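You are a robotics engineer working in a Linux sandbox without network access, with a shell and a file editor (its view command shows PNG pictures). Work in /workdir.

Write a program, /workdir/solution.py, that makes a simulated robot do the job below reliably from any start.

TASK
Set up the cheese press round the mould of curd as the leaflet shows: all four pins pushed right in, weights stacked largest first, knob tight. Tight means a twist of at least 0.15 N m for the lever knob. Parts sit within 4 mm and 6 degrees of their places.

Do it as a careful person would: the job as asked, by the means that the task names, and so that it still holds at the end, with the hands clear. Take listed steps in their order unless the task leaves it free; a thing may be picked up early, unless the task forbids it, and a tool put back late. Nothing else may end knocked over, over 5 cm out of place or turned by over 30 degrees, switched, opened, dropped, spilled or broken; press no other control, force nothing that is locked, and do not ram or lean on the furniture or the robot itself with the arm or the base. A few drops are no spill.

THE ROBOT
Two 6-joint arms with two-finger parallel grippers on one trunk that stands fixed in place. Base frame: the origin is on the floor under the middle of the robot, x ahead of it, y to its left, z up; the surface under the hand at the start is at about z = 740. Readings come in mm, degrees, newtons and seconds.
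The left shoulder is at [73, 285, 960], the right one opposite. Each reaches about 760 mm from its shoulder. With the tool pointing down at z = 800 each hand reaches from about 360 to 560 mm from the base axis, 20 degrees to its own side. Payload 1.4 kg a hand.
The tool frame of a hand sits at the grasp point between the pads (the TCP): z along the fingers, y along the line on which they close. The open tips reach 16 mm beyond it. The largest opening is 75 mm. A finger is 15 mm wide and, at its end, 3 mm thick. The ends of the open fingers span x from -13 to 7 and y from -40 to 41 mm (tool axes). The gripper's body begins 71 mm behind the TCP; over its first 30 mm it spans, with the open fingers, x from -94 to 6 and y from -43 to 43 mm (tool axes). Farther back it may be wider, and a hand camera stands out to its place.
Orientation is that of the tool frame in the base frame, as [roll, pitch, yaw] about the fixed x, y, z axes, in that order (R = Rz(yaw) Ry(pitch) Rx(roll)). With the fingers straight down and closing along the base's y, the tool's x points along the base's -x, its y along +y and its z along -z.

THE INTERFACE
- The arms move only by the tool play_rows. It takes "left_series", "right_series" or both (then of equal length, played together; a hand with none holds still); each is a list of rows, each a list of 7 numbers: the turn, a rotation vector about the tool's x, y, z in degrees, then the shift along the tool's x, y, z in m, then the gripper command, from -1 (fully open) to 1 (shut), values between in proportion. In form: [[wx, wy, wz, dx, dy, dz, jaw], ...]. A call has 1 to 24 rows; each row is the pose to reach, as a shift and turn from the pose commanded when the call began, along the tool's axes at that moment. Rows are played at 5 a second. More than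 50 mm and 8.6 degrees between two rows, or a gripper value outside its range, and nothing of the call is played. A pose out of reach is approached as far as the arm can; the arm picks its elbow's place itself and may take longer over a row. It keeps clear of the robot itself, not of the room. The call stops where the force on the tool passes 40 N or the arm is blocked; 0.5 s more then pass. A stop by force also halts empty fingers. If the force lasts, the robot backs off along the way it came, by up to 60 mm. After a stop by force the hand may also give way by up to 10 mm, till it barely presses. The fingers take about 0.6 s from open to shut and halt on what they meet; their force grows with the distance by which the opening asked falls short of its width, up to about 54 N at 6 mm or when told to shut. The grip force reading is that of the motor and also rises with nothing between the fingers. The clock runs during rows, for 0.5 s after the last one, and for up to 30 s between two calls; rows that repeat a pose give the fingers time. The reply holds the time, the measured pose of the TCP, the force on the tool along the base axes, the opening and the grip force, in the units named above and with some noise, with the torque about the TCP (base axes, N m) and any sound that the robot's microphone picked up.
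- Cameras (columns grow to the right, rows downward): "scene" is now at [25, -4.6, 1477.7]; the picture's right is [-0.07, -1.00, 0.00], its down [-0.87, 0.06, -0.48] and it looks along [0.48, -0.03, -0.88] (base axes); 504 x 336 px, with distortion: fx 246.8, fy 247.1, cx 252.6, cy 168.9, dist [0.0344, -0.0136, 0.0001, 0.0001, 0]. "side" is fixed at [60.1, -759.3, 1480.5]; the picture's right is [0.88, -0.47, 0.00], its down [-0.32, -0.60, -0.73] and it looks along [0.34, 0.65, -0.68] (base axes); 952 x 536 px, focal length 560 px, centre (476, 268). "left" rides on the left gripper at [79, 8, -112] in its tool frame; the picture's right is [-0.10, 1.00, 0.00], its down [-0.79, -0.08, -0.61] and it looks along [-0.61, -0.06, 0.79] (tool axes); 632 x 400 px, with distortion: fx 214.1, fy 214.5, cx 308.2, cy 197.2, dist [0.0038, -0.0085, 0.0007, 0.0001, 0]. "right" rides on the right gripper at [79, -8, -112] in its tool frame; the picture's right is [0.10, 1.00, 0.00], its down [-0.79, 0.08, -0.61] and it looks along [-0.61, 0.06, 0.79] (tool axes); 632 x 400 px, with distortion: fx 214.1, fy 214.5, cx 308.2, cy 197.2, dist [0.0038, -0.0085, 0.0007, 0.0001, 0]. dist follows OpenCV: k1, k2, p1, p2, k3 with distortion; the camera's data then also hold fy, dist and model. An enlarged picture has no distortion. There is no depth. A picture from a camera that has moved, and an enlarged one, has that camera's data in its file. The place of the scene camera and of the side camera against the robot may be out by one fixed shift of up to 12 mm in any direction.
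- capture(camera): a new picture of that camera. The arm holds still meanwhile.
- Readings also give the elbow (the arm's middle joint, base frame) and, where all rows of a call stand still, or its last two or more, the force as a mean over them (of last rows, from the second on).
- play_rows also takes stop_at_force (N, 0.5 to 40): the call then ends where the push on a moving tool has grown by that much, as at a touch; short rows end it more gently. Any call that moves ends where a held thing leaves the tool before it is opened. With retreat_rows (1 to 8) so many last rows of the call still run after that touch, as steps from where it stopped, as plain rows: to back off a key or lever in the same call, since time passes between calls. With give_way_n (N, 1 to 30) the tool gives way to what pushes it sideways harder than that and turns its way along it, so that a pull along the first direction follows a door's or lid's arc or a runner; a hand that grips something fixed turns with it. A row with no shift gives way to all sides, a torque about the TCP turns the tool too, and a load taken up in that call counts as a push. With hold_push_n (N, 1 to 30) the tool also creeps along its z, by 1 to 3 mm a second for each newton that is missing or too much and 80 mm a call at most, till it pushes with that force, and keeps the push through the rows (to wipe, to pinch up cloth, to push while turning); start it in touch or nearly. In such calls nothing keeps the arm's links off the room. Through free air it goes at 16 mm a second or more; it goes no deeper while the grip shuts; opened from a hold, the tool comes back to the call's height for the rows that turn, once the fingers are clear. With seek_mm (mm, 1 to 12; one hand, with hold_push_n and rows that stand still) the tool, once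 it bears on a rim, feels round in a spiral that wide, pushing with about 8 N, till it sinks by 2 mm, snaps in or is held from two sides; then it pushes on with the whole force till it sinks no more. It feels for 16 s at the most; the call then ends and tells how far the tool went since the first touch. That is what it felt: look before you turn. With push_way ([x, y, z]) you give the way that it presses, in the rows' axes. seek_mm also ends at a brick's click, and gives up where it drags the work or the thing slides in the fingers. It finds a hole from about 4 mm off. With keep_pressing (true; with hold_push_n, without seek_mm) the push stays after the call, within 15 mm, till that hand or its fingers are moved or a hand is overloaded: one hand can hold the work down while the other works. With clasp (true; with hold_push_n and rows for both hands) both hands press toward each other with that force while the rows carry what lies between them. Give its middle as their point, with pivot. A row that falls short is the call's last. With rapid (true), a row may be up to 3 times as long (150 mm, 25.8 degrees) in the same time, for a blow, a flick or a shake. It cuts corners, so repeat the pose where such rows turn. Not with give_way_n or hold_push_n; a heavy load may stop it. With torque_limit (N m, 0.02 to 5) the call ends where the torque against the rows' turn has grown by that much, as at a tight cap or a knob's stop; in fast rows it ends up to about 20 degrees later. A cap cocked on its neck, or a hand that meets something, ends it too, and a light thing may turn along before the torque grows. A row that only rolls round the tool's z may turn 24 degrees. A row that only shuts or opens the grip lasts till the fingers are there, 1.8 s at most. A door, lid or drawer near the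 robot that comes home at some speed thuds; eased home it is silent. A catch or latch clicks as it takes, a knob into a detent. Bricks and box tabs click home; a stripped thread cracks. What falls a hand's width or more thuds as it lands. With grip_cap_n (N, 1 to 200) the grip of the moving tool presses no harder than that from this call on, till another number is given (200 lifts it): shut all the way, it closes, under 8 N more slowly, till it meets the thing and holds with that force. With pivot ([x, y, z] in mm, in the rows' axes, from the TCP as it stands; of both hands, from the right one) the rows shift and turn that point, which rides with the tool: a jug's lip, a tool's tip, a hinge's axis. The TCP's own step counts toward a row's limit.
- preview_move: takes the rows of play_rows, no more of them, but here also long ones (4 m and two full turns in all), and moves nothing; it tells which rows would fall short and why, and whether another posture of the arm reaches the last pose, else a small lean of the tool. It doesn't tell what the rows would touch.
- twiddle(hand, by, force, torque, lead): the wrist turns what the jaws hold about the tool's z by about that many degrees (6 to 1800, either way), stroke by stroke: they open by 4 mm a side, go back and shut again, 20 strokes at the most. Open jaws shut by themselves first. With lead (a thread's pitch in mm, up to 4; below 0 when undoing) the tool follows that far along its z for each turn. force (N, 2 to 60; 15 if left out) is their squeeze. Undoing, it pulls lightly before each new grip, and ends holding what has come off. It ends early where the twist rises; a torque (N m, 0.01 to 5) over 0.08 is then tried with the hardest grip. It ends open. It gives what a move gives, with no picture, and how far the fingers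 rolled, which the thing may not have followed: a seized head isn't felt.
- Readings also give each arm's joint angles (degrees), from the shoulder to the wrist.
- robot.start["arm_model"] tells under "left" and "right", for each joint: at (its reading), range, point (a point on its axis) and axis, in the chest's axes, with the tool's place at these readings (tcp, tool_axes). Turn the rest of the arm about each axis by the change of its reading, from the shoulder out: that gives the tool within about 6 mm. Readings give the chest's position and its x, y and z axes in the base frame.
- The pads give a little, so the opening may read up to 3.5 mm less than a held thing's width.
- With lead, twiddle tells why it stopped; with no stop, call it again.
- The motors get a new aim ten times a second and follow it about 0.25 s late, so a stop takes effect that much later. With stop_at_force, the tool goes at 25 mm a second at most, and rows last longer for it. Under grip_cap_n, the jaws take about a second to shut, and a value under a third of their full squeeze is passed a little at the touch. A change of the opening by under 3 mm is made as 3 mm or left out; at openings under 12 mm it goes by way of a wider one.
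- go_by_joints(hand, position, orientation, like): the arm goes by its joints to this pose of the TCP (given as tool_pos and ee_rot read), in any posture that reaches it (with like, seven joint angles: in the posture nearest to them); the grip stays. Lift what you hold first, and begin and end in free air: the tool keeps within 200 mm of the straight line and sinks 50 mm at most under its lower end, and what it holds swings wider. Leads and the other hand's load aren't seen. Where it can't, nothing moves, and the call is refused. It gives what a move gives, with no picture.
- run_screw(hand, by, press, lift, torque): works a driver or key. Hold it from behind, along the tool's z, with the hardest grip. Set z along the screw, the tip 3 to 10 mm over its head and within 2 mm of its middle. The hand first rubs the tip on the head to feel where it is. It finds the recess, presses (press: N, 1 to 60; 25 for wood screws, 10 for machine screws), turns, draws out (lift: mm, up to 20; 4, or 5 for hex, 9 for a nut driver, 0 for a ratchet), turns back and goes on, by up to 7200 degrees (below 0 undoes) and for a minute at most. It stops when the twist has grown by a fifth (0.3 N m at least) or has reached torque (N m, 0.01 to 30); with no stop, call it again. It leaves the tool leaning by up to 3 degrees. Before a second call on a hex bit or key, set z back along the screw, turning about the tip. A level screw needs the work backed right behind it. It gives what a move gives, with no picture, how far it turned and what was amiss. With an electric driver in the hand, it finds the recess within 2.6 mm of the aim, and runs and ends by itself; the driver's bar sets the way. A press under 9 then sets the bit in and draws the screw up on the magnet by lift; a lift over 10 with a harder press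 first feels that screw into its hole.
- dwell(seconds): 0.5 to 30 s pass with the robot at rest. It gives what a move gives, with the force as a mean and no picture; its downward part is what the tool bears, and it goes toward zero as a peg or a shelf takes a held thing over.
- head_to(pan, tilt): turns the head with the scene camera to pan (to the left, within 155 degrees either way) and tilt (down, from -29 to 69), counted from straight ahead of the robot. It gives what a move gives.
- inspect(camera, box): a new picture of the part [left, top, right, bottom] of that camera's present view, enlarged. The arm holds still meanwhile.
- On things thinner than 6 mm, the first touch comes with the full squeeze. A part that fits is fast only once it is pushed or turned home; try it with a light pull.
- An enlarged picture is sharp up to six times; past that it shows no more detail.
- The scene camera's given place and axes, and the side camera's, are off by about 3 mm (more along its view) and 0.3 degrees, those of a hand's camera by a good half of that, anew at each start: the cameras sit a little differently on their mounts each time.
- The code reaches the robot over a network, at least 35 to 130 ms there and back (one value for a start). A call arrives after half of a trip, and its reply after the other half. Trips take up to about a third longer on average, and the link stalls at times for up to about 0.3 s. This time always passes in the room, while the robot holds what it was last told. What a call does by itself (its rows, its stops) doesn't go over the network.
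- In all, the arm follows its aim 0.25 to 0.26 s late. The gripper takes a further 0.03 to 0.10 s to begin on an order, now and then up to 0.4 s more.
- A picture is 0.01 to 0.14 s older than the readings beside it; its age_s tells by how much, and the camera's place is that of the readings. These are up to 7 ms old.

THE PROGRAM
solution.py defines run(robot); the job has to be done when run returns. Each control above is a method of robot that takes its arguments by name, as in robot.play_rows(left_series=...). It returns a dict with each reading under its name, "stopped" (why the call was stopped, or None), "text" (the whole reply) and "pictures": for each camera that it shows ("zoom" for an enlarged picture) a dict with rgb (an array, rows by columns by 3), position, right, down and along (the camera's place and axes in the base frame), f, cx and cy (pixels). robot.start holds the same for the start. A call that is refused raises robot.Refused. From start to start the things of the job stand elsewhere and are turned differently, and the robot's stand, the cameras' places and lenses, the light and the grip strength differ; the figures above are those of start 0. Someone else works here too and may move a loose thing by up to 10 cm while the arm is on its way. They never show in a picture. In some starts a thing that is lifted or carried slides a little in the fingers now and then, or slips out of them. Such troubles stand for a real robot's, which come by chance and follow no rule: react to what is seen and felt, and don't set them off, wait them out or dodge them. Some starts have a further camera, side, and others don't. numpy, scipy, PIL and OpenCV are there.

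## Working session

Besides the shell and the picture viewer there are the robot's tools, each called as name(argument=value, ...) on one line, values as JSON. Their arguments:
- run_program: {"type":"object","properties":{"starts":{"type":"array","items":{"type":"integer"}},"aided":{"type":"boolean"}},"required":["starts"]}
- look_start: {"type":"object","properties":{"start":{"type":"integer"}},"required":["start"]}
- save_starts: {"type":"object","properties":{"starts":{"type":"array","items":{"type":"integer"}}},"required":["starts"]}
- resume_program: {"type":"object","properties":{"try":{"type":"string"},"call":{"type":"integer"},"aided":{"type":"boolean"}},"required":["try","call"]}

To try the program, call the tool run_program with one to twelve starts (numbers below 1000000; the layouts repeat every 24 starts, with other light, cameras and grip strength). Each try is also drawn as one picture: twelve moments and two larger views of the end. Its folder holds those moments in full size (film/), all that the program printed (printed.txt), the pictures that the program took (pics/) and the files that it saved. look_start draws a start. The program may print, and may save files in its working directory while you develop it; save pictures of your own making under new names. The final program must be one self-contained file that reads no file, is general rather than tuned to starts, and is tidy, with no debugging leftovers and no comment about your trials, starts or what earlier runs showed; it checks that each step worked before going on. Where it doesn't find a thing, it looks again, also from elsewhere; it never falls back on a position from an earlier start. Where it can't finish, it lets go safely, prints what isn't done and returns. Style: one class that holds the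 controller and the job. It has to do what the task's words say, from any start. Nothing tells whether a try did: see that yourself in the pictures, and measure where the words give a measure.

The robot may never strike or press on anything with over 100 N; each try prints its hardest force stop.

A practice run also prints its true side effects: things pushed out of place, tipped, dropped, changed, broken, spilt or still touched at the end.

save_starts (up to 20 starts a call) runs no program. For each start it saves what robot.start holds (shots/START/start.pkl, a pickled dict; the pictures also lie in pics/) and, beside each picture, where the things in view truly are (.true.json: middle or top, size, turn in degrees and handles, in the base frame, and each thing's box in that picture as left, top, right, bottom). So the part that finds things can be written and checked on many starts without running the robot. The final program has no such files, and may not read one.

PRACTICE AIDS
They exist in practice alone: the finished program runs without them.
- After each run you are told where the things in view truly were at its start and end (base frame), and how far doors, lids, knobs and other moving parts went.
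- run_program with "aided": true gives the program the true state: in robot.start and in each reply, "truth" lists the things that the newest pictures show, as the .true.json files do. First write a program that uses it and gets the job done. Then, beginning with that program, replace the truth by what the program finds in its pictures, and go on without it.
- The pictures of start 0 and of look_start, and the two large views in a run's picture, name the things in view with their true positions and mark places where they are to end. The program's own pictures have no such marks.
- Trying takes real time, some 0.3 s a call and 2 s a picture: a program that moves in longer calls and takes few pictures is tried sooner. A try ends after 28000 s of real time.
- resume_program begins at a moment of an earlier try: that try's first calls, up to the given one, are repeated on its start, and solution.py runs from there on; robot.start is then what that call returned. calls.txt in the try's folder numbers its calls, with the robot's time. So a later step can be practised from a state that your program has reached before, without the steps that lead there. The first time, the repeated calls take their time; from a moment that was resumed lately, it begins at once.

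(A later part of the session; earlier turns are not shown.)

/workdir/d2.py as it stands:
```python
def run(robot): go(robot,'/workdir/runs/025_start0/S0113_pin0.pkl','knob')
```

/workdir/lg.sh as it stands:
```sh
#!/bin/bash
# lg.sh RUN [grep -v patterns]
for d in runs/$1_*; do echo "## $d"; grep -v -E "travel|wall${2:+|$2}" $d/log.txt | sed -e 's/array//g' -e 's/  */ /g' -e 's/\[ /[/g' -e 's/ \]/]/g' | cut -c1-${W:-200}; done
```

resume_program(try="030_start0", call=415, aided=true)

```text
start 0: the program ran to its end; ended at 919 s after 80 calls; force stops 0; side effects: none; picture: runs/032_start0/film.png
truly, at the start (base frame, mm): press frame middle [471.0, -17.0, 850.0], turned -89.0 degrees; whey pan middle [515.0, 291.0, 750.0], turned -121.0 degrees; cheese mould middle [308.0, 165.0, 775.0], turned 63.0 degrees; follower disc middle [348.0, 341.0, 761.0], turned 83.0 degrees; guide bar middle [337.0, -82.0, 749.0], turned -93.0 degrees; plunger rod middle [274.0, 372.0, 777.0], turned -44.0 degrees; press lever middle [236.0, -82.0, 781.0], turned -100.0 degrees; steel pin middle [281.0, -327.0, 749.0], turned -88.0 degrees; steel pin middle [283.0, -369.0, 749.0], turned -88.0 degrees; steel pin middle [285.0, -410.0, 749.0], turned -88.0 degrees; steel pin middle [286.0, -452.0, 749.0], turned -88.0 degrees; black weight middle [399.0, -308.0, 746.0], turned -76.0 degrees; red weight middle [552.0, -390.0, 746.0], turned -73.0 degrees; green weight middle [561.0, -304.0, 746.0], turned -122.0 degrees; yellow weight middle [394.0, -385.0, 746.0], turned -98.0 degrees; lever knob middle [381.0, -446.0, 754.0], turned -92.0 degrees
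truly, at the end (base frame, mm): press frame middle [471.0, -17.0, 850.0], turned -89.0 degrees; whey pan middle [470.0, 13.0, 780.0], turned -151.0 degrees; cheese mould middle [470.0, 14.0, 809.0], turned 48.0 degrees; follower disc middle [471.0, 14.0, 835.0], turned 144.0 degrees; guide bar middle [471.0, 13.0, 884.0], turned -89.0 degrees; plunger rod middle [472.0, 13.0, 883.0], turned -163.0 degrees; press lever middle [471.0, 4.0, 961.0], turned -89.0 degrees; steel pin middle [477.0, -72.0, 946.0], turned -89.0 degrees; steel pin middle [474.0, 98.0, 930.0], turned -90.0 degrees; steel pin middle [467.0, -71.0, 897.0], turned -89.0 degrees; steel pin middle [464.0, 98.0, 897.0], turned -89.0 degrees; black weight middle [474.0, -137.0, 944.0], turned 0.0 degrees; red weight middle [474.0, -138.0, 956.0], turned -57.0 degrees; green weight middle [473.0, -139.0, 968.0], turned -120.0 degrees; yellow weight middle [473.0, -138.0, 979.0], turned -112.0 degrees; lever knob middle [473.0, -138.0, 1006.0], turned -27.0 degrees
```

```bash
cd /workdir; ./lg.sh 032 "gate|look"
```

```text
## runs/032_start0
[423 47] gripped knob right opening 29.4 width 30.5 cost 1.2 tilt 30 q [-30. 28. 109. 29. 25. -57.]
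[433 117] plunged depth 7.0 short 4.7 lat [2.1 -0.5] F [7.1 2. 5.6] rot [0.3 -0.6 0.1]
[433 117] stuck 4.7
[434 155] rubbed short 0.3 lat [1.1 0.3] F [-8.4 -2.1 -4.9] rot [0.1 0.4 0.3]
[435 164] fed short -1.9 lat [0.9 1.3] F [7.4 3.5 4.8] rot [0.3 0. 0.3]
[436 182] first got -40 lag 0.4 off [2. -0.4 0.2] M [0.1, 0.11, 0.14] op 29.4 grip 53.6 None
[438 196] 17 84.0 50.00000000009616
[440 200] [([473.0, -138.0, 1007.0], -144.0, 1)]
[444 213] [([473.0, -138.0, 1007.0], -144.0, 1)]
[449 267] turn 0 op 0.0 got -69 lag -0.4 off [9.1 16.1 -13.2] M [0.08, 0.08, 0.04] op 0.0 grip 41.2 None
[453 310] [([473.0, -138.0, 1007.0], -109.0, 1)]
[456 363] turn 1 op 31.5 got -128 lag -0.3 off [3.7 -0.1 -4.9] M [0.29, -0.16, 0.06] op 30.8 grip 51.4 None
[460 439] STOPPED time_s: 887.4
left_tool_pos: [58.6, 568.9, 983.4]
left_ee_rot: [-178.3, 12.7, -84.9]
left_force: [-0.6, -0.2, -0.2]
left_moment: [0.01, 0.0, -0.03]
left_opening: 75.0
left_gripper_force: 0.1
left_joint angles: [-91.4, -2.9, 0.0, 105.8, 64.4, 89.1, 3.6]
left_elbow: [60.0, 307.2, 1223.9]
right_tool_pos: [469.9, -142.6, 1015.0]
right_ee_rot: [-174.1, 44.7, 167.8]
right_force: [4.1, 4.3, 4.9]
right_mo
[460 439] turn 2 op 32.0 got -102 lag 25.8 off [2.9 -1.5 1.6] M [0.29, 0.08, -0.11] op 31.7 grip 53.2 stopped in row 16 (right hand): the torque grew by the amount asked; the commanded pose is now the
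[462 443] [([473.0, -138.0, 1007.0], 26.0, 1)]
[465 456] [([473.0, -138.0, 1006.0], 26.0, 1)]
[470 483] [([469.0, -138.0, 1008.0], 28.0, 2)]
[471 496] step 6 got -2 lag 4.0 off [-1.1 0. -0.7] M [0.12, 0.17, 0.12] op 29.4 grip 54.4 None
[472 498] [([468.0, -138.0, 1008.0], 25.0, 3)]
[473 508] step 12 got -6 lag 3.8 off [-1.4 0.3 -0.3] M [0.1, 0.15, 0.1] op 29.4 grip 53.8 None
[474 510] [([467.0, -138.0, 1008.0], 19.0, 4)]
[475 520] step 18 got -6 lag 4.3 off [-1.6 0.3 -0.3] M [0.06, 0.14, 0.1] op 29.4 grip 54.1 None
[476 522] [([467.0, -138.0, 1008.0], 14.0, 4)]
[477 533] step 24 got -6 lag 4.1 off [-1.6 0.4 -0.2] M [0.06, 0.14, 0.11] op 29.4 grip 54.0 None
[478 535] [([467.0, -138.0, 1009.0], 8.0, 4)]
[479 546] step 30 got -6 lag 4.2 off [-2.1 0.3 0.1] M [0.12, 0.16, 0.1] op 29.4 grip 53.8 None
[480 548] [([466.0, -138.0, 1009.0], 2.0, 4)]
[481 560] step 36 got -6 lag 4.5 off [-2.3 -0.2 0.1] M [0.09, 0.16, 0.11] op 29.4 grip 54.1 None
[482 563] [([466.0, -138.0, 1009.0], -4.0, 5)]
[483 576] step 42 got -7 lag 3.8 off [-2.3 -0.6 0.5] M [0.16, 0.2, 0.09] op 29.4 grip 54.2 None
[484 578] [([466.0, -138.0, 1009.0], -11.0, 5)]
[485 593] step 48 got -6 lag 3.9 off [-2.2 -0.9 0.5] M [0.19, 0.19, 0.13] op 29.4 grip 54.0 None
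[486 596] [([466.0, -138.0, 1009.0], -17.0, 5)]
[487 609] step 54 got -6 lag 3.5 off [-2.3 -1.2 0.4] M [0.34, 0.23, 0.13] op 29.4 grip 54.0 None
[488 610] [([466.0, -138.0, 1009.0], -23.0, 5)]
[489 623] step 60 got -6 lag 3.6 off [-2.8 -1.3 2.1] M [0.36, 0.21, 0.09] op 29.4 grip 54.0 None
[490 625] [([466.0, -138.0, 1009.0], -29.0, 5)]
[495 648] [([473.0, -138.0, 1006.0], -27.0, 1)]
```

```bash
cd /workdir; grep -E "^\[(43[3-9]|4[4-6][0-9]|470)" runs/032_start0/log.txt | grep -E "look|travel" | sed -e 's/  */ /g' | cut -c1-170; cat jl.py; python jl.py 32 440 458 | cut -c1-220
```

```text
[440 200] look r hand [-2.3 -1.3 2.9] [-0.2 -0. 0.1] focus [-0.2 -0.6 2.3] [-0.8 -0.3 -0.2] TRUE [(array([121. , -0.1, 267. ]), 1)] est [121. 0.8 268. ] fram:196/0.61 kno
[442 209] travel right [ 463. -149. 1048.] miss [ 51.7 15.1 -18.2] m 0.00
[444 213] look r hand [-2. -1.6 3.4] [-0.4 -0.3 -0.1] focus [ 0.9 0.9 -1.5] [0.9 0.4 0.6] TRUE [(array([121. , -0.1, 267. ]), 1)] est [120.3 1.8 266.5] fram:491/0.68 knob
[453 310] look r hand [-2.2 -2.4 2.1] [-0.7 0. -0.3] focus [-1.5 -0.1 1.8] [-2.4 -0.7 -0.4] TRUE [(array([121. , -0.1, 267. ]), 1)] est [119.7 0.1 268.3] fram:175/0.62 kn
[462 443] look r hand [-2.3 0.1 0.3] [-0.4 0.3 0.3] focus [-1.2 0.2 0.1] [ 2.4 2. -3.1] TRUE [(array([121. , -0.1, 267. ]), 1)] est [120.2 -0.5 268.5] fram:167/0.56 knob:
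[465 456] look r hand [-0.7 0.7 -0. ] [-0.2 -0. 0.1] focus [-0.3 -0.2 -0.1] [-0.4 0.2 -5.1] TRUE [(array([121. , -0.1, 266. ]), 1)] est [120.2 -0.8 268.4] fram:174/0.51 k
[470 483] look r hand [-0.7 -2. 0.6] [-0.3 0.2 -0.1] focus [-1.5 -0.1 -0.2] [ 0.5 -2.7 -1.9] TRUE [(array([120.9, -4.1, 268. ]), 2)] est [120.4 -3. 268.2] fram:93/0.87 kn
from lib import *
def rows(r):
    f=open(glob.glob('runs/%03d_*/joints.pkl'%int(r))[0],'rb'); out=[]
    while True:
        try: d=pickle.load(f)
        except EOFError: return out
        if 'want' in d: out[-1].update(d)
        else: out.append(d)
if __name__=='__main__':
    f=lambda a:' '.join('%5.2f'%x for x in a)
    for d in rows(sys.argv[1]):
        if int(sys.argv[2])<=d['n']<=int(sys.argv[3]) and 'want' in d: print(d['n'],'ask',f(np.clip(d['want']-d['m0'],-9,9)),'|err',f(d['m1']-d['want']),'|lead',f(d['cmds'][-1]-d['m1']))
441 ask  0.00  2.76 -9.00  7.41  0.00  0.00 |err -0.07 -0.43  0.85 -0.42 -0.03 -0.04 |lead  0.01  1.31 -1.55  1.25 -0.10 -0.04
442 ask -9.00  2.17  1.50  2.72  9.00 -9.00 |err  9.85 -6.08 -2.56  5.57 -40.06 64.70 |lead -10.24  4.81  3.14 -6.36 40.86 -65.40
446 ask -9.00  4.81  9.00 -9.00  9.00 -9.00 |err  9.70 -4.99 -9.69 12.77 -39.88 63.73 |lead -10.10  6.28  8.20 -11.54 40.73 -64.53
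447 ask  0.00 -0.52  0.56 -0.37  0.00  0.00 |err  0.28  0.71 -0.97  0.60 -0.22  1.25 |lead -0.37 -1.97  1.57 -1.41  0.22 -1.53
449 ask  9.00  5.40  9.00 -9.00 -9.00  9.00 |err  0.41  3.91 -5.02  1.49  1.52  1.84 |lead -0.18 -2.62  3.54 -0.28 -2.46 -1.46
450 ask  0.00 -0.43  0.38 -0.28  0.00  0.00 |err  0.88  2.03 -4.16 -0.47  2.06  2.49 |lead -0.97 -3.28  4.77 -0.34 -2.06 -2.77
451 ask -9.00 -6.57  9.00 -2.43  9.00 -9.00 |err  0.03  0.06  2.13 -2.54 -1.00  3.70 |lead -0.44  1.23 -3.60  3.75  1.94 -4.64
454 ask  0.00  0.17 -2.16  2.24  1.74 -3.73 |err  0.19  0.66 -0.42  0.48 -0.60  0.48 |lead -0.30  0.60 -2.45  2.38  2.20 -3.84
455 ask  0.00 -0.49  0.49 -0.34  0.00  0.00 |err  0.09 -0.13  0.61 -0.53  0.01  0.15 |lead -0.20 -1.56 -0.75  0.64  1.14 -3.07
456 ask  9.00  0.58 -1.82  2.87 -9.00  9.00 |err -0.74  3.46 -5.97  4.81  0.69 -0.19 |lead  0.95 -2.82  3.50 -2.40 -0.55 -1.83
457 ask  0.00 -0.44  0.40 -0.29  0.00  0.00 |err  0.10  1.38 -4.06  4.60  0.45  0.07 |lead -0.21 -3.07  3.92 -4.50  0.70 -2.99
458 ask -9.00 -5.53  9.00 -9.00  9.00 -9.00 |err  0.23  0.02 -0.03 -0.61 -0.11  0.70 |lead -0.66  0.62 -2.44  3.03  2.28 -4.51
```

```bash
cd /workdir && ls && wc -l src/*.py && cat build.py mk.sh dev.py
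```

```text
D.pkl
S.pkl
S2.pkl
an1.py
ba.py
build.py
bv.py
d1.py
d2.py
d3.py
d4.py
d5.py
d6.py
dev.py
dims.py
e.py
fake.py
jl.py
kin.py
leaf.pkl
lg.sh
lib.py
meas.py
mk.sh
mont.py
o1.txt
pics
res.pkl
runs
shots
show.py
solution.py
src
start0
sub.py
t1.py
t10.py
t11.py
t12.py
t13.py
t14.py
t15.py
t16.py
t17.py
t18.py
t19.py
t2.py
t20.py
t21.py
t22.py
t23.py
t3.py
t4.py
t5.py
t6.py
t7.py
t8.py
t9.py
truths.txt
v
  233 src/a_geom.py
   80 src/b_parts.py
  202 src/c_vision.py
  117 src/d_arm.py
  369 src/e_plan.py
  149 src/f_search.py
  270 src/g_control.py
  284 src/h_job.py
 1704 total
import sys,glob
parts=[open(f).read() for f in sorted(glob.glob('/workdir/src/*.py'))]
src=''.join(parts)
for f in sys.argv[1:]: src+='\n\n'+open(f).read()
open('/workdir/solution.py','w').write(src); compile(src,'solution.py','exec'); print(src.count('\n'),'lines')
#!/bin/bash
# usage: mk.sh [state.pkl|-] [stop]
s=${1:--}; [ "$s" = "-" ] && s=None || s="'/workdir/$s'"
echo "def run(robot): go(robot,$s,'$2')" > /workdir/d2.py
cd /workdir && python build.py dev.py d2.py
import pickle,time,os,traceback,glob
from PIL import Image
np.set_printoptions(precision=1,suppress=True,linewidth=200)
NAMES={'press frame':'frame','whey pan':'pan','cheese mould':'mould','follower disc':'follower','guide bar':'bar','plunger rod':'plunger','press lever':'lever','steel pin':'pin','black weight':'black','red weight':'red','green weight':'green','yellow weight':'yellow','lever knob':'knob'}
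T0=time.time(); LOG=open('log.txt','w',buffering=1)
import builtins
def log(*a): builtins.print('[%d %.0f]'%(Spy.n,time.time()-T0),*a,file=LOG)
class Spy:
    n=0; truth=None; t=0; last=None
    def __init__(s,r): s.r=r; s.start=r.start; s.Refused=r.Refused; Spy.t=r.start.get('time_s')
    def __getattr__(s,k):
        def f(**kw):
            r=getattr(s.r,k)(**kw); Spy.n+=1; Spy.t=r.get('time_s',Spy.t)
            if 'left_force' in r: Spy.last={k:v for k,v in r.items() if k!='pictures'}
            if r.get('pictures') and 'truth' in r: Spy.truth=r['truth']
            if r.get('stopped'): log('STOPPED',r['text'][:400])
            for l in r.get('text','').split('\n'):
                if 'sound' in l.lower() or 'heard' in l.lower(): log('SOUND',l[:200])
            return r
        return f
def overlay(view,things,screens,k=1.5):
    im=cv2.resize(np.clip(view.rgb,0,255).astype(np.uint8),None,fx=k,fy=k,interpolation=cv2.INTER_CUBIC)
    e=visible_edges(view,things,screens,gap=3)
    for p,c in zip(e.pixel,e.contrast):
        q=np.round((p+.5)*k-.5).astype(int); im[q[1]:q[1]+1,q[0]:q[0]+1]=(0,255,0) if c.any() else (255,0,255)
    return cv2.resize(im,(948,600))
def wrap_method(name,after=None,before=None):
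    old=getattr(CheesePress,name)
    def f(self,*a,**k):
        b=before and before(self,*a,**k)
        r=old(self,*a,**k)
        try: after and after(self,r,b,*a,**k)
        except Exception as e: log('DEVERR',name,repr(e))
        return r
    setattr(CheesePress,name,f)
def slim(t): return Record(kind=t.kind,name=getattr(t,'name',t.kind),pose=t.pose.copy(),mounted=getattr(t,'mounted',False))
def rel(t):
    f=[u for u in Spy.truth if u['name']=='press frame']
    return carry(inverse(upright((*f[0]['centre'][:2],740),f[0]['yaw'])),t['centre']) if f else t['centre']
def pre_look(self,arm,*a,**k):
    for t in self.things: t.seen=0; t.support=0
    return self.tool(arm),arm.held and arm.in_hand.copy(),[slim(t) for t in self.things if t.kind not in UNMODELLED]
def post_look(self,r,b,arm,focus=None,spots=(),seated=False,width=1.0):
    views,hand=r; shown=[t for t in self.things if t.kind not in UNMODELLED]
    Image.fromarray(np.hstack([overlay(v,shown,[hand]) for v in views[-3:]] if len(views)<4 else [overlay(v,shown,[hand]) for v in (views[0],views[1],views[3])])).save('L%04d.jpg'%Spy.n,quality=88)
    pickle.dump(dict(views=[Record(**{**vars(v),'rgb':v.rgb.astype(np.uint8),'slopes':{}}) for v in views],hand=hand.pose,opening=arm.opening,before=b,things=[slim(t) for t in shown],held=arm.held and arm.held.name,truth=Spy.truth,link=arm.link),open('L%04d.pkl'%Spy.n,'wb'))
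    m='look %s hand %s %s'%(arm.name[0],hand.pose[:3,3]-b[0][:3,3],turn_of(hand.pose@inverse(b[0])))
    if arm.held: d=arm.in_hand@inverse(b[1]); m+=' held %s %s'%(carry(d,PAD)-PAD,turn_of(d))
    if focus: o=[t for t in b[2] if t.name==focus.name][0]; m+=' focus %s %s'%(focus.pose[:3,3]-o.pose[:3,3],turn_of(focus.pose@inverse(o.pose)))
    if seated and Spy.truth: m+=' TRUE %s est %s'%([(rel(t),t['tilt']) for t in Spy.truth if NAMES[t['name']]==focus.kind and t['centre'][2]>765][-1:],carry(inverse(self.parts['frame'].pose),carry(focus.pose,focus.form.centre)))
    log(m,' '.join('%s:%d/%.2f'%(getattr(t,'name',t.kind)[:4],t.seen,t.support) for t in shown if t.kind=='frame' or t is focus or t is arm.held))
wrap_method('look',post_look,pre_look)
wrap_method('grip',lambda s,r,b,part,plan:log('gripped',part.name,plan.arm.name,'opening',plan.arm.opening,'width',plan.width,'cost %.1f'%plan.cost,'tilt %.0f'%angle_between(s.tool(plan.arm)[:3,2],-Z),'q',plan.arm.motor.round()))
QUIET=[1]; PECKS=PECKS[:4]
wrap_method('run_up',lambda s,r,b,arm,tool,way:QUIET[0] or log('  run_up',carry(tool,PAD)-carry(s.tool(arm),PAD),turn_of(tool@inverse(s.tool(arm))),'m %.2f'%arm.drag.mean[12]))
def st(s,arm,target): return 'short %.1f lat %s F %s'%(s.short_of(arm.held,target),((carry(arm.held.pose,target.leads)-carry(target.goal,target.leads))@target.across.T).ravel(),np.array(Spy.last[arm.name+'_force']))+' rot %s'%turn_of(arm.held.pose@inverse(target.goal))
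wrap_method('feed',lambda s,r,b,arm,target,aside:log(' fed',st(s,arm,target)))
def tg(s,arm): return s.aim_at(arm.held,arm.held.pose)
def near(s,arm): return arm.held and arm.held.kind!='frame' and apart(tg(s,arm).goal,arm.held.pose)[0]<100
wrap_method('plunge',lambda s,r,b,arm,*a:near(s,arm) and log('   plunged depth',tg(s,arm).depth,st(s,arm,tg(s,arm))),lambda s,arm,*a:near(s,arm) and log('   gate',st(s,arm,tg(s,arm))))
wrap_method('travel',lambda s,r,b,arm,tool,*a:log('travel',arm.name,tool[:3,3].round(),'miss',tool[:3,3]-s.tool(arm)[:3,3],'m %.2f'%arm.drag.mean[12]))
wrap_method('rub',lambda s,r,b,arm,target,*a:log('   rubbed',st(s,arm,target)),lambda s,arm,target,*a:log('   stuck %.1f'%s.short_of(arm.held,target)))
def save(job,tag):
    d={k:v for k,v in vars(job).items() if k!='robot'}
    for v in [job.head]+[a.lens for a in job.arms]:
        if v: v.slopes={}
    pickle.dump((Spy.n,d),open('S%04d_%s.pkl'%(Spy.n,tag),'wb')); log('==== state',tag,'t',Spy.t)
def begin(robot,state=None):
    robot=Spy(robot)
    if not state: return CheesePress(robot)
    job=CheesePress.__new__(CheesePress); Spy.n,d=pickle.load(open(state,'rb')); vars(job).update(d); job.robot=robot
    for t in [*job.parts.values(),*job.fixtures]: t.form=SHAPES.get(t.kind,t.form)
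    return job
def world(job): log('WORLD',' '.join('%s(%.0f,%.0f,%.0f)'%(t.kind,*carry(t.pose,t.form.centre)[:2],bearing(t.pose[:,0])) for t in job.things))
def print(*a): log('PRINT',*a)
log('wall',time.strftime('%H:%M:%S'),'cpus',os.cpu_count(),os.getcwd())
def go(robot,state=None,stop=None):
    job=begin(robot,state)
    try:
        if not state: job.persist(job.survey); world(job); log('head',job.head_fault[:3,3],[a.lens_shift for a in job.arms]); save(job,'frame')
        if not job.parts['frame'].mounted: job.persist(job.place_frame); world(job)
        for n in ORDER:
            if job.parts[n].mounted: continue
            save(job,n)
            if n==stop: break
            job.persist(job.mount,n)
        else: save(job,'end')
    except Exception: log(traceback.format_exc())
    return job
JL=open('joints.pkl','wb')
_play=CheesePress.play
def play(self,arm,commands,**k):
    m0=arm.motor.copy(); r=_play(self,arm,commands,**k)
    pickle.dump(dict(n=Spy.n,arm=arm.name,m0=m0,cmds=np.array(commands),m1=angles_for(arm,self.read_pose(r,arm)),drag=arm.drag.mean.copy(),F=r[arm.name+'_force'],M=r[arm.name+'_moment'],t=r['time_s'],q=r[arm.name+'_joint angles'],op=r[arm.name+'_opening']),JL); JL.flush()
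    return r
CheesePress.play=play
_note=CheesePress.note
def note(self,reply,mover=None,path=()):
    if mover: pickle.dump(dict(want=path[-1].copy()),JL)
    return _note(self,reply,mover,path)
CheesePress.note=note
```

```bash
cd /workdir && cat src/a_geom.py src/b_parts.py
```

```text
"""Sets up a lever cheese press with two soft arms.

The parts are known by their shapes. Their outlines are fitted to the pictures of the head's camera to lay
out the table, and to those of the hands' cameras to tell where a hand and what it holds truly are.
Lengths are in mm, poses are 4 x 4 matrices in the base frame, angles are in degrees unless said otherwise.
"""
import itertools
from types import SimpleNamespace as Record

import cv2
import numpy as np
from scipy.ndimage import distance_transform_edt
from scipy.sparse.csgraph import dijkstra
from scipy.spatial import ConvexHull
from scipy.spatial.transform import Rotation

X, Y, Z = np.eye(3)
TABLE = 740.0
Trouble = type("Trouble", (Exception,), {"__doc__": "A step went wrong and has to be taken up anew."})


# ---------------------------------------------------------------------------------------------- poses

def unit(v):
    return v / (np.linalg.norm(v, axis=-1, keepdims=True) + 1e-12)


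def turn(vector):
    """The matrix of a rotation vector given in degrees."""
    return cv2.Rodrigues(np.radians(np.asarray(vector, float)))[0]


def turn_of(matrix):
    return Rotation.from_matrix(matrix[:3, :3]).as_rotvec(degrees=True)


def pose(position=(0, 0, 0), rotation=None):
    result = np.eye(4)
    result[:3, 3] = position
    if rotation is not None:
        result[:3, :3] = rotation
    return result


def upright(position, yaw=0.0):
    return pose(position, turn(Z * yaw))


def inverse(a):
    return pose(-a[:3, :3].T @ a[:3, 3], a[:3, :3].T)


def carry(a, points):
    return np.asarray(points, float) @ a[:3, :3].T + a[:3, 3]


def shifted(a, by):
    return pose(a[:3, 3] + by, a[:3, :3])


def about(centre, vector):
    """The motion that turns by a rotation vector about a point."""
    rotation = turn(vector)
    return pose(centre - rotation @ centre, rotation)


def between(a, b, share):
    return pose(a[:3, 3] + share * (b[:3, 3] - a[:3, 3]), turn(share * turn_of(b @ inverse(a))) @ a[:3, :3])


def apart(a, b):
    """The distance and the angle between two poses."""
    return np.linalg.norm(a[:3, 3] - b[:3, 3]), np.linalg.norm(turn_of(a @ inverse(b)))


def bearing(vector):
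    return np.degrees(np.arctan2(vector[1], vector[0]))


def wrap(angle, period=360.0):
    return (angle + period / 2) % period - period / 2


def angle_between(a, b):
    return np.degrees(np.arccos(np.clip(unit(a) @ unit(b), -1, 1)))


# --------------------------------------------------------------------------------------------- shapes

# Colours are given against the table's: brightness, red over blue and green over both, in logarithms.
COLOURS = dict(table=(0, 0, 0), room=(0.2, 0.4, 0.03), wood=(0, 0.6, 0.04), brown=(-0.3, 0.57, -0.14),
               white=(0, 0.35, 0), steel=(0.15, 0.17, -0.03), curd=(0.1, 0.55, 0.08), black=(-0.45, 0.06, -0.05),
               red=(-0.2, 0.7, -0.42), green=(-0.2, 0.04, 0.33), yellow=(0.12, 0.62, 0.16))
COLOUR = {name: index for index, name in enumerate(COLOURS)}


def hull(corners, colour="black"):
    planes = np.unique(ConvexHull(corners).equations.round(6), axis=0)
    return Record(planes=planes, corners=np.asarray(corners, float), colour=COLOUR[colour], straight=False, rounded=0)


def block(x, y, z, colour="black", rounded=0.0):
    """A box by its spans; a single number is a width about zero."""
    spans = [sorted(s) if np.ndim(s) else [-s / 2, s / 2] for s in (x, y, z)]
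    planes = np.array([[*(sign * axis), -sign * span[sign > 0]]
                       for axis, span in zip(np.eye(3), spans) for sign in (-1, 1)])
    return Record(planes=planes, corners=np.array(list(itertools.product(*spans)), float),
                  colour=COLOUR[colour], straight=True, rounded=rounded)


def rod(radius, span, colour="black", at=(0, 0, 0), axis=Z, rounded=(0, 0)):
    """A cylinder along an axis through a point; the rims of its two ends may be rounded."""
    side = Y if axis[0] else X
    frame = pose(at, np.c_[side, np.cross(axis, side), axis])
    corners = carry(frame, list(itertools.product((-radius, radius), (-radius, radius), span)))
    return Record(planes=None, radius=radius, span=span, frame=frame, back=inverse(frame), rounded=rounded,
                  corners=corners, colour=COLOUR[colour])


def piece_distance(piece, points):
    if piece.planes is not None:
        over = piece.planes[:, :3] @ points.T + piece.planes[:, 3:]
        if not piece.straight:
            return over.max(0)
    else:
        x, y, z = piece.back[:3, :3] @ points.T + piece.back[:3, 3:]
        over = np.array([np.sqrt(x * x + y * y) - piece.radius, np.maximum(piece.span[0] - z, z - piece.span[1])])
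    return np.sqrt((np.maximum(over, 0) ** 2).sum(0)) + np.minimum(over.max(0), 0)


def distance(form, points):
    """The signed distance of points from a shape, in the shape's own axes."""
    result = np.min([piece_distance(piece, points) for piece in form.pieces], axis=0)
    for cut in form.cuts:
        result = np.maximum(result, -piece_distance(cut, points))
    return result


def piece_crossing(piece, origin, rays):
    """Where rays enter and leave a convex piece; they miss it where entering comes later."""
    if piece.planes is not None:
        rate = piece.planes[:, :3] @ rays.T + 1e-12
        at = -(piece.planes @ np.r_[origin, 1])[:, None] / rate
        return np.where(rate < 0, at, -np.inf).max(0), np.where(rate > 0, at, np.inf).min(0)
    start, way = carry(piece.back, origin), piece.back[:3, :3] @ rays.T + 1e-12
    square, along = (way[:2] ** 2).sum(0), start[:2] @ way[:2]
    gap = along ** 2 - square * (start[:2] @ start[:2] - piece.radius ** 2)
    root = np.sqrt(np.maximum(gap, 0))
    ends = (np.array(piece.span)[:, None] - start[2]) / way[2]
    enter, leave = np.maximum((-along - root) / square, ends.min(0)), np.minimum((root - along) / square, ends.max(0))
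    return np.where(gap > 0, enter, np.inf), leave


def cast(things, origin, rays):
    """How far each unit ray goes, and the colour that it meets."""
    reach = np.where(rays[:, 2] < -0.05, (TABLE - origin[2]) / np.minimum(rays[:, 2], -0.05), 1e4)
    colour = np.where(reach < 1e4, COLOUR["table"], COLOUR["room"])
    reach = np.full(len(rays), 1e4)
    for thing in things:
        form, start, way = thing.form, carry(inverse(thing.pose), origin), rays @ thing.pose[:3, :3]
        toward = form.centre - start
        near = np.flatnonzero(toward @ toward - (way @ toward) ** 2 < form.radius ** 2)
        if not len(near):
            continue
        way = way[near]
        gaps = [piece_crossing(cut, start, way) for cut in form.cuts]
        for piece in form.pieces:
            enter, leave = piece_crossing(piece, start, way)
            for gap_in, gap_out in gaps:
                enter = np.where((gap_in <= enter) & (enter < gap_out), gap_out, enter)
            first = (enter < leave) & (enter > 0) & (enter < reach[near])
            reach[near[first]], colour[near[first]] = enter[first], piece.colour
    return reach, colour


def steps(low, high, spacing):
    count = max(1, round((high - low) / spacing))
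    return low + (np.arange(count) + 0.5) * (high - low) / count


def piece_edges(piece, spacing):
    """Points on a piece's edges, each with the edge's direction, its two faces' normals and its rounding."""
    rows = []
    if piece.planes is None:
        axes = piece.frame[:3, :3]
        for end, rounded, face in zip(piece.span, piece.rounded, (-Z, Z)):
            for angle in steps(0, 2 * np.pi, min(spacing / piece.radius, 0.3)):
                out = np.array([np.cos(angle), np.sin(angle), 0])
                rows.append(np.r_[carry(piece.frame, out * piece.radius + Z * end), axes @ np.cross(Z, out),
                                  axes @ out, axes @ face, rounded])
    else:
        touching = np.abs(piece.corners @ piece.planes[:, :3].T + piece.planes[:, 3]) < 1e-2
        for i, j in itertools.combinations(range(len(piece.planes)), 2):
            ends, faces = piece.corners[touching[:, i] & touching[:, j]], piece.planes[[i, j], :3]
            if len(ends) == 2 and faces[0] @ faces[1] < 0.8:
                way, length = unit(ends[1] - ends[0]), np.linalg.norm(ends[1] - ends[0])
                rows += [np.r_[ends[0] + along * way, way, *faces, piece.rounded] for along in steps(0, length, spacing)]
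    return np.array(rows, float).reshape(-1, 13)


def shape(pieces, cuts=(), rims=(), spacing=1.5):
    """A solid made of pieces less cuts, with points along its true edges; rims add only their edges."""
    form = Record(pieces=list(pieces), cuts=list(cuts), spacing=spacing)
    corners = np.vstack([piece.corners for piece in pieces])
    form.low, form.high = corners.min(0), corners.max(0)
    form.centre, form.radius = (form.low + form.high) / 2, np.linalg.norm(form.high - form.low) / 2
    rows = np.vstack([piece_edges(piece, spacing) for piece in [*pieces, *cuts, *rims]])
    filled = sum(distance(form, rows[:, :3] + 0.2 * (i * rows[:, 6:9] + j * rows[:, 9:12])) < 0
                 for i in (-1, 1) for j in (-1, 1))
    rows[filled != 1, 12] = 0
    form.edges = rows[filled % 2 == 1]
    return form


def outline(form, eye):
    """A shape's edges as seen from the eye: points as if sharp, points as rounded, and directions."""
    sharp, tangent, rounded = form.edges[:, :3], form.edges[:, 3:6], form.edges[:, 12:]
    corner = form.edges[:, 6:9] + form.edges[:, 9:12]
    grazing = unit(np.cross(sharp - eye, tangent))
    lean = (grazing * corner).sum(1, keepdims=True)
    bulge = np.where(np.abs(lean) > 1, grazing * np.sign(lean), unit(corner))
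    rows = [np.c_[sharp, sharp + rounded * (bulge - corner), tangent][((np.abs(lean) > 1) | (rounded < 2))[:, 0]]]
    for piece in form.pieces:
        if piece.planes is None:
            local, axes = carry(piece.back, eye), piece.frame[:3, :3]
            spread = np.arccos(min(piece.radius / (np.hypot(*local[:2]) + 1e-9), 1))
            heights = steps(piece.span[0] + piece.rounded[0], piece.span[1] - piece.rounded[1], form.spacing)
            for angle in np.arctan2(local[1], local[0]) + np.array([-spread, spread]):
                out = np.array([np.cos(angle), np.sin(angle), 0])
                line = carry(piece.frame, out * piece.radius + np.outer(heights, Z))
                line = line[np.abs(distance(form, line + 0.2 * axes @ out) - 0.2) < 0.1]
                rows.append(np.c_[line, line, np.tile(axes[:, 2], (len(line), 1))])
    return np.split(np.vstack(rows), 3, axis=1)


# ---------------------------------------------------------------------------------------------- parts
# Each part has its origin in the middle of its underside. The frame's x runs toward the long end of its base,
# and its front, where the pins go in, faces its -y. A pin has its origin in its middle, and x toward its tip.

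BASE_TOP, SHOULDER, POST_TOP = 30.0, 134.0, 220.0
POSTS, AXIS = (-115.0, 55.0), -30.0
HOLES = ((POSTS[0], 158.0), (POSTS[1], 158.0), (POSTS[0], 188.5), (POSTS[1], 206.8))
PIVOT, SPINDLE, LEVER_HEIGHT = -93.8, 141.2, 20.0
THREAD_START, THREAD_END = 75.0, 68.0  # the knob's underside above the lever's
WEIGHTS = dict(black=28.0, red=25.0, green=22.0, yellow=19.0)
FINGER = np.array([(-62, -84, 27), (-38, -38, 20), (-8, -16, 7.5), (16, -4, 2.5)])  # z, least x and thickness


def frame_shape():
    pieces, cuts, rims = [block(320, 150, (0, BASE_TOP), "wood", 3.0)], [], []
    for x, floor in zip(POSTS, (178, 167.5)):
        span = (x - 12, x + 12)
        pieces += [block(span, 44, (BASE_TOP, SHOULDER), "wood", 1.2), block(span, 30, (SHOULDER, floor), "wood", 0.3)]
        pieces += [block(span, (9 * side, 15 * side), (floor, POST_TOP), "wood", 0.3) for side in (-1, 1)]
    pieces += [rod(4, (BASE_TOP, 36.4), "brown", (AXIS + i, j, 0), rounded=(0, 1.9))
               for i, j in itertools.product((-44.7, 44.7), repeat=2)]
    for x, z in HOLES:
        cuts.append(rod(4.7, (-30, 30), at=(x, 0, z), axis=Y))
        rims += [rod(4.7, (-half, half), at=(x, 0, z), axis=Y) for half in (9, 15)]
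    return shape(pieces, cuts, rims, spacing=2.0)


def cup_shape(radius, height, floor, colour):
    return shape([rod(radius, (0, height), colour)], [rod(radius - 3.2, (floor, 99))], [rod(radius - 3.2, (-9, height))])


def bar_shape():
    holes = [[rod(10.6, z)] + [block((x - 12.6, x + 12.6), 31.2, z) for x in (-85, 85)] for z in ((-9, 30), (0, 18))]
    return shape([block(220, 50, (0, 18), "brown", 0.3)], *holes)


def lever_shape():
    beam, end = (0, LEVER_HEIGHT), (SPINDLE, 0, 0)
    return shape([block((-157.5, -106.8), 30, (0, 36), "brown", 1.5), block((-106.8, SPINDLE), 16, beam, "brown", 1.0),
                  block((-81.2, -73.2), 26, beam, "brown", 1.0), rod(16, beam, "brown", end),
                  rod(5, (LEVER_HEIGHT, 68), "steel", end), rod(4, (68, 82), "steel", end, rounded=(0, 0.7))],
                 *[[rod(4.6, (-half, half), at=(PIVOT, 0, 10), axis=Y)] for half in (20, 8)])


def knob_shape():
    lobes = [rod(5.05, (17, 29), at=turn(Z * angle) @ X * 11.65, rounded=(1, 1)) for angle in range(0, 360, 60)]
    return shape([rod(8.7, (0, 17)), rod(13.8, (17, 29), rounded=(1, 1)), *lobes], spacing=1.0)


SHAPES = dict(
    frame=frame_shape(), bar=bar_shape(), lever=lever_shape(), knob=knob_shape(),
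    pan=cup_shape(58, 20, 4, "steel"), mould=cup_shape(42, 70, 40, "white"),
    follower=shape([rod(38, (0, 10), "wood", rounded=(1.4, 1.4)), rod(17, (10, 42), "wood")],
                   [rod(10.6, (32, 99))], [rod(10.6, (-9, 42))]),
    plunger=shape([rod(10, (0, 74), "wood", rounded=(1.7, 1.7))]),
    pin=shape([rod(8, (-35, -21.5), "steel", axis=X, rounded=(0.9, 0.9)),
               rod(4, (-21.5, 35), "steel", axis=X, rounded=(0, 1.9))], spacing=1.0),
    rack=shape([block((-20, 34), 165, (0, 4), "wood")]),
    leaflet=shape([hull([(x, y, z) for y in (-210, 210) for x, z in ((0, 0), (140, 0), (140, 263))], "white")], spacing=6.0),
    unseen=shape([block((360, 900), 1600, (TABLE, 965))], spacing=500),
    robot=shape([block((-95, 168), 856, (780, 848)), rod(45, (840, 1500), at=(-45, 0, 0)),
                 *[rod(50, (840, 1010), at=(60, y, 0)) for y in (-300, 300)]], spacing=500),
    **{name: shape([rod(radius, (0, 12), name)], [rod(5.6, (-9, 20))], [rod(5.6, (0, 12))], spacing=1.0)
       for name, radius in WEIGHTS.items()})


RACK_PLACES = [pose((0, y, 9)) for y in (-62.3, -20.8, 20.8, 62.3)]
SHAPES["full rack"] = shape([block((-20, 34), 165, (0, 4), "wood")] + [
    rod(radius, span, "steel", place[:3, 3], X) for place in RACK_PLACES for radius, span in ((8, (-35, -21.5)), (4, (-21.5, 35)))])


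def hand_shape(opening, spacing=50.0):
    """The fingers and the gripper's body in tool axes."""
    pieces = [block((-94, 6), 86, (-101, -71)), block((-94, 6), opening + 54, (-74, -62))]
    for side in (-1, 1):
        rings = [[(x, side * (opening / 2 + y), z) for x in (low, 6) for y in (0, thick)] for z, low, thick in FINGER]
        pieces += [hull(near + far) for near, far in zip(rings, rings[1:])]
    return shape(pieces, spacing=spacing)
```

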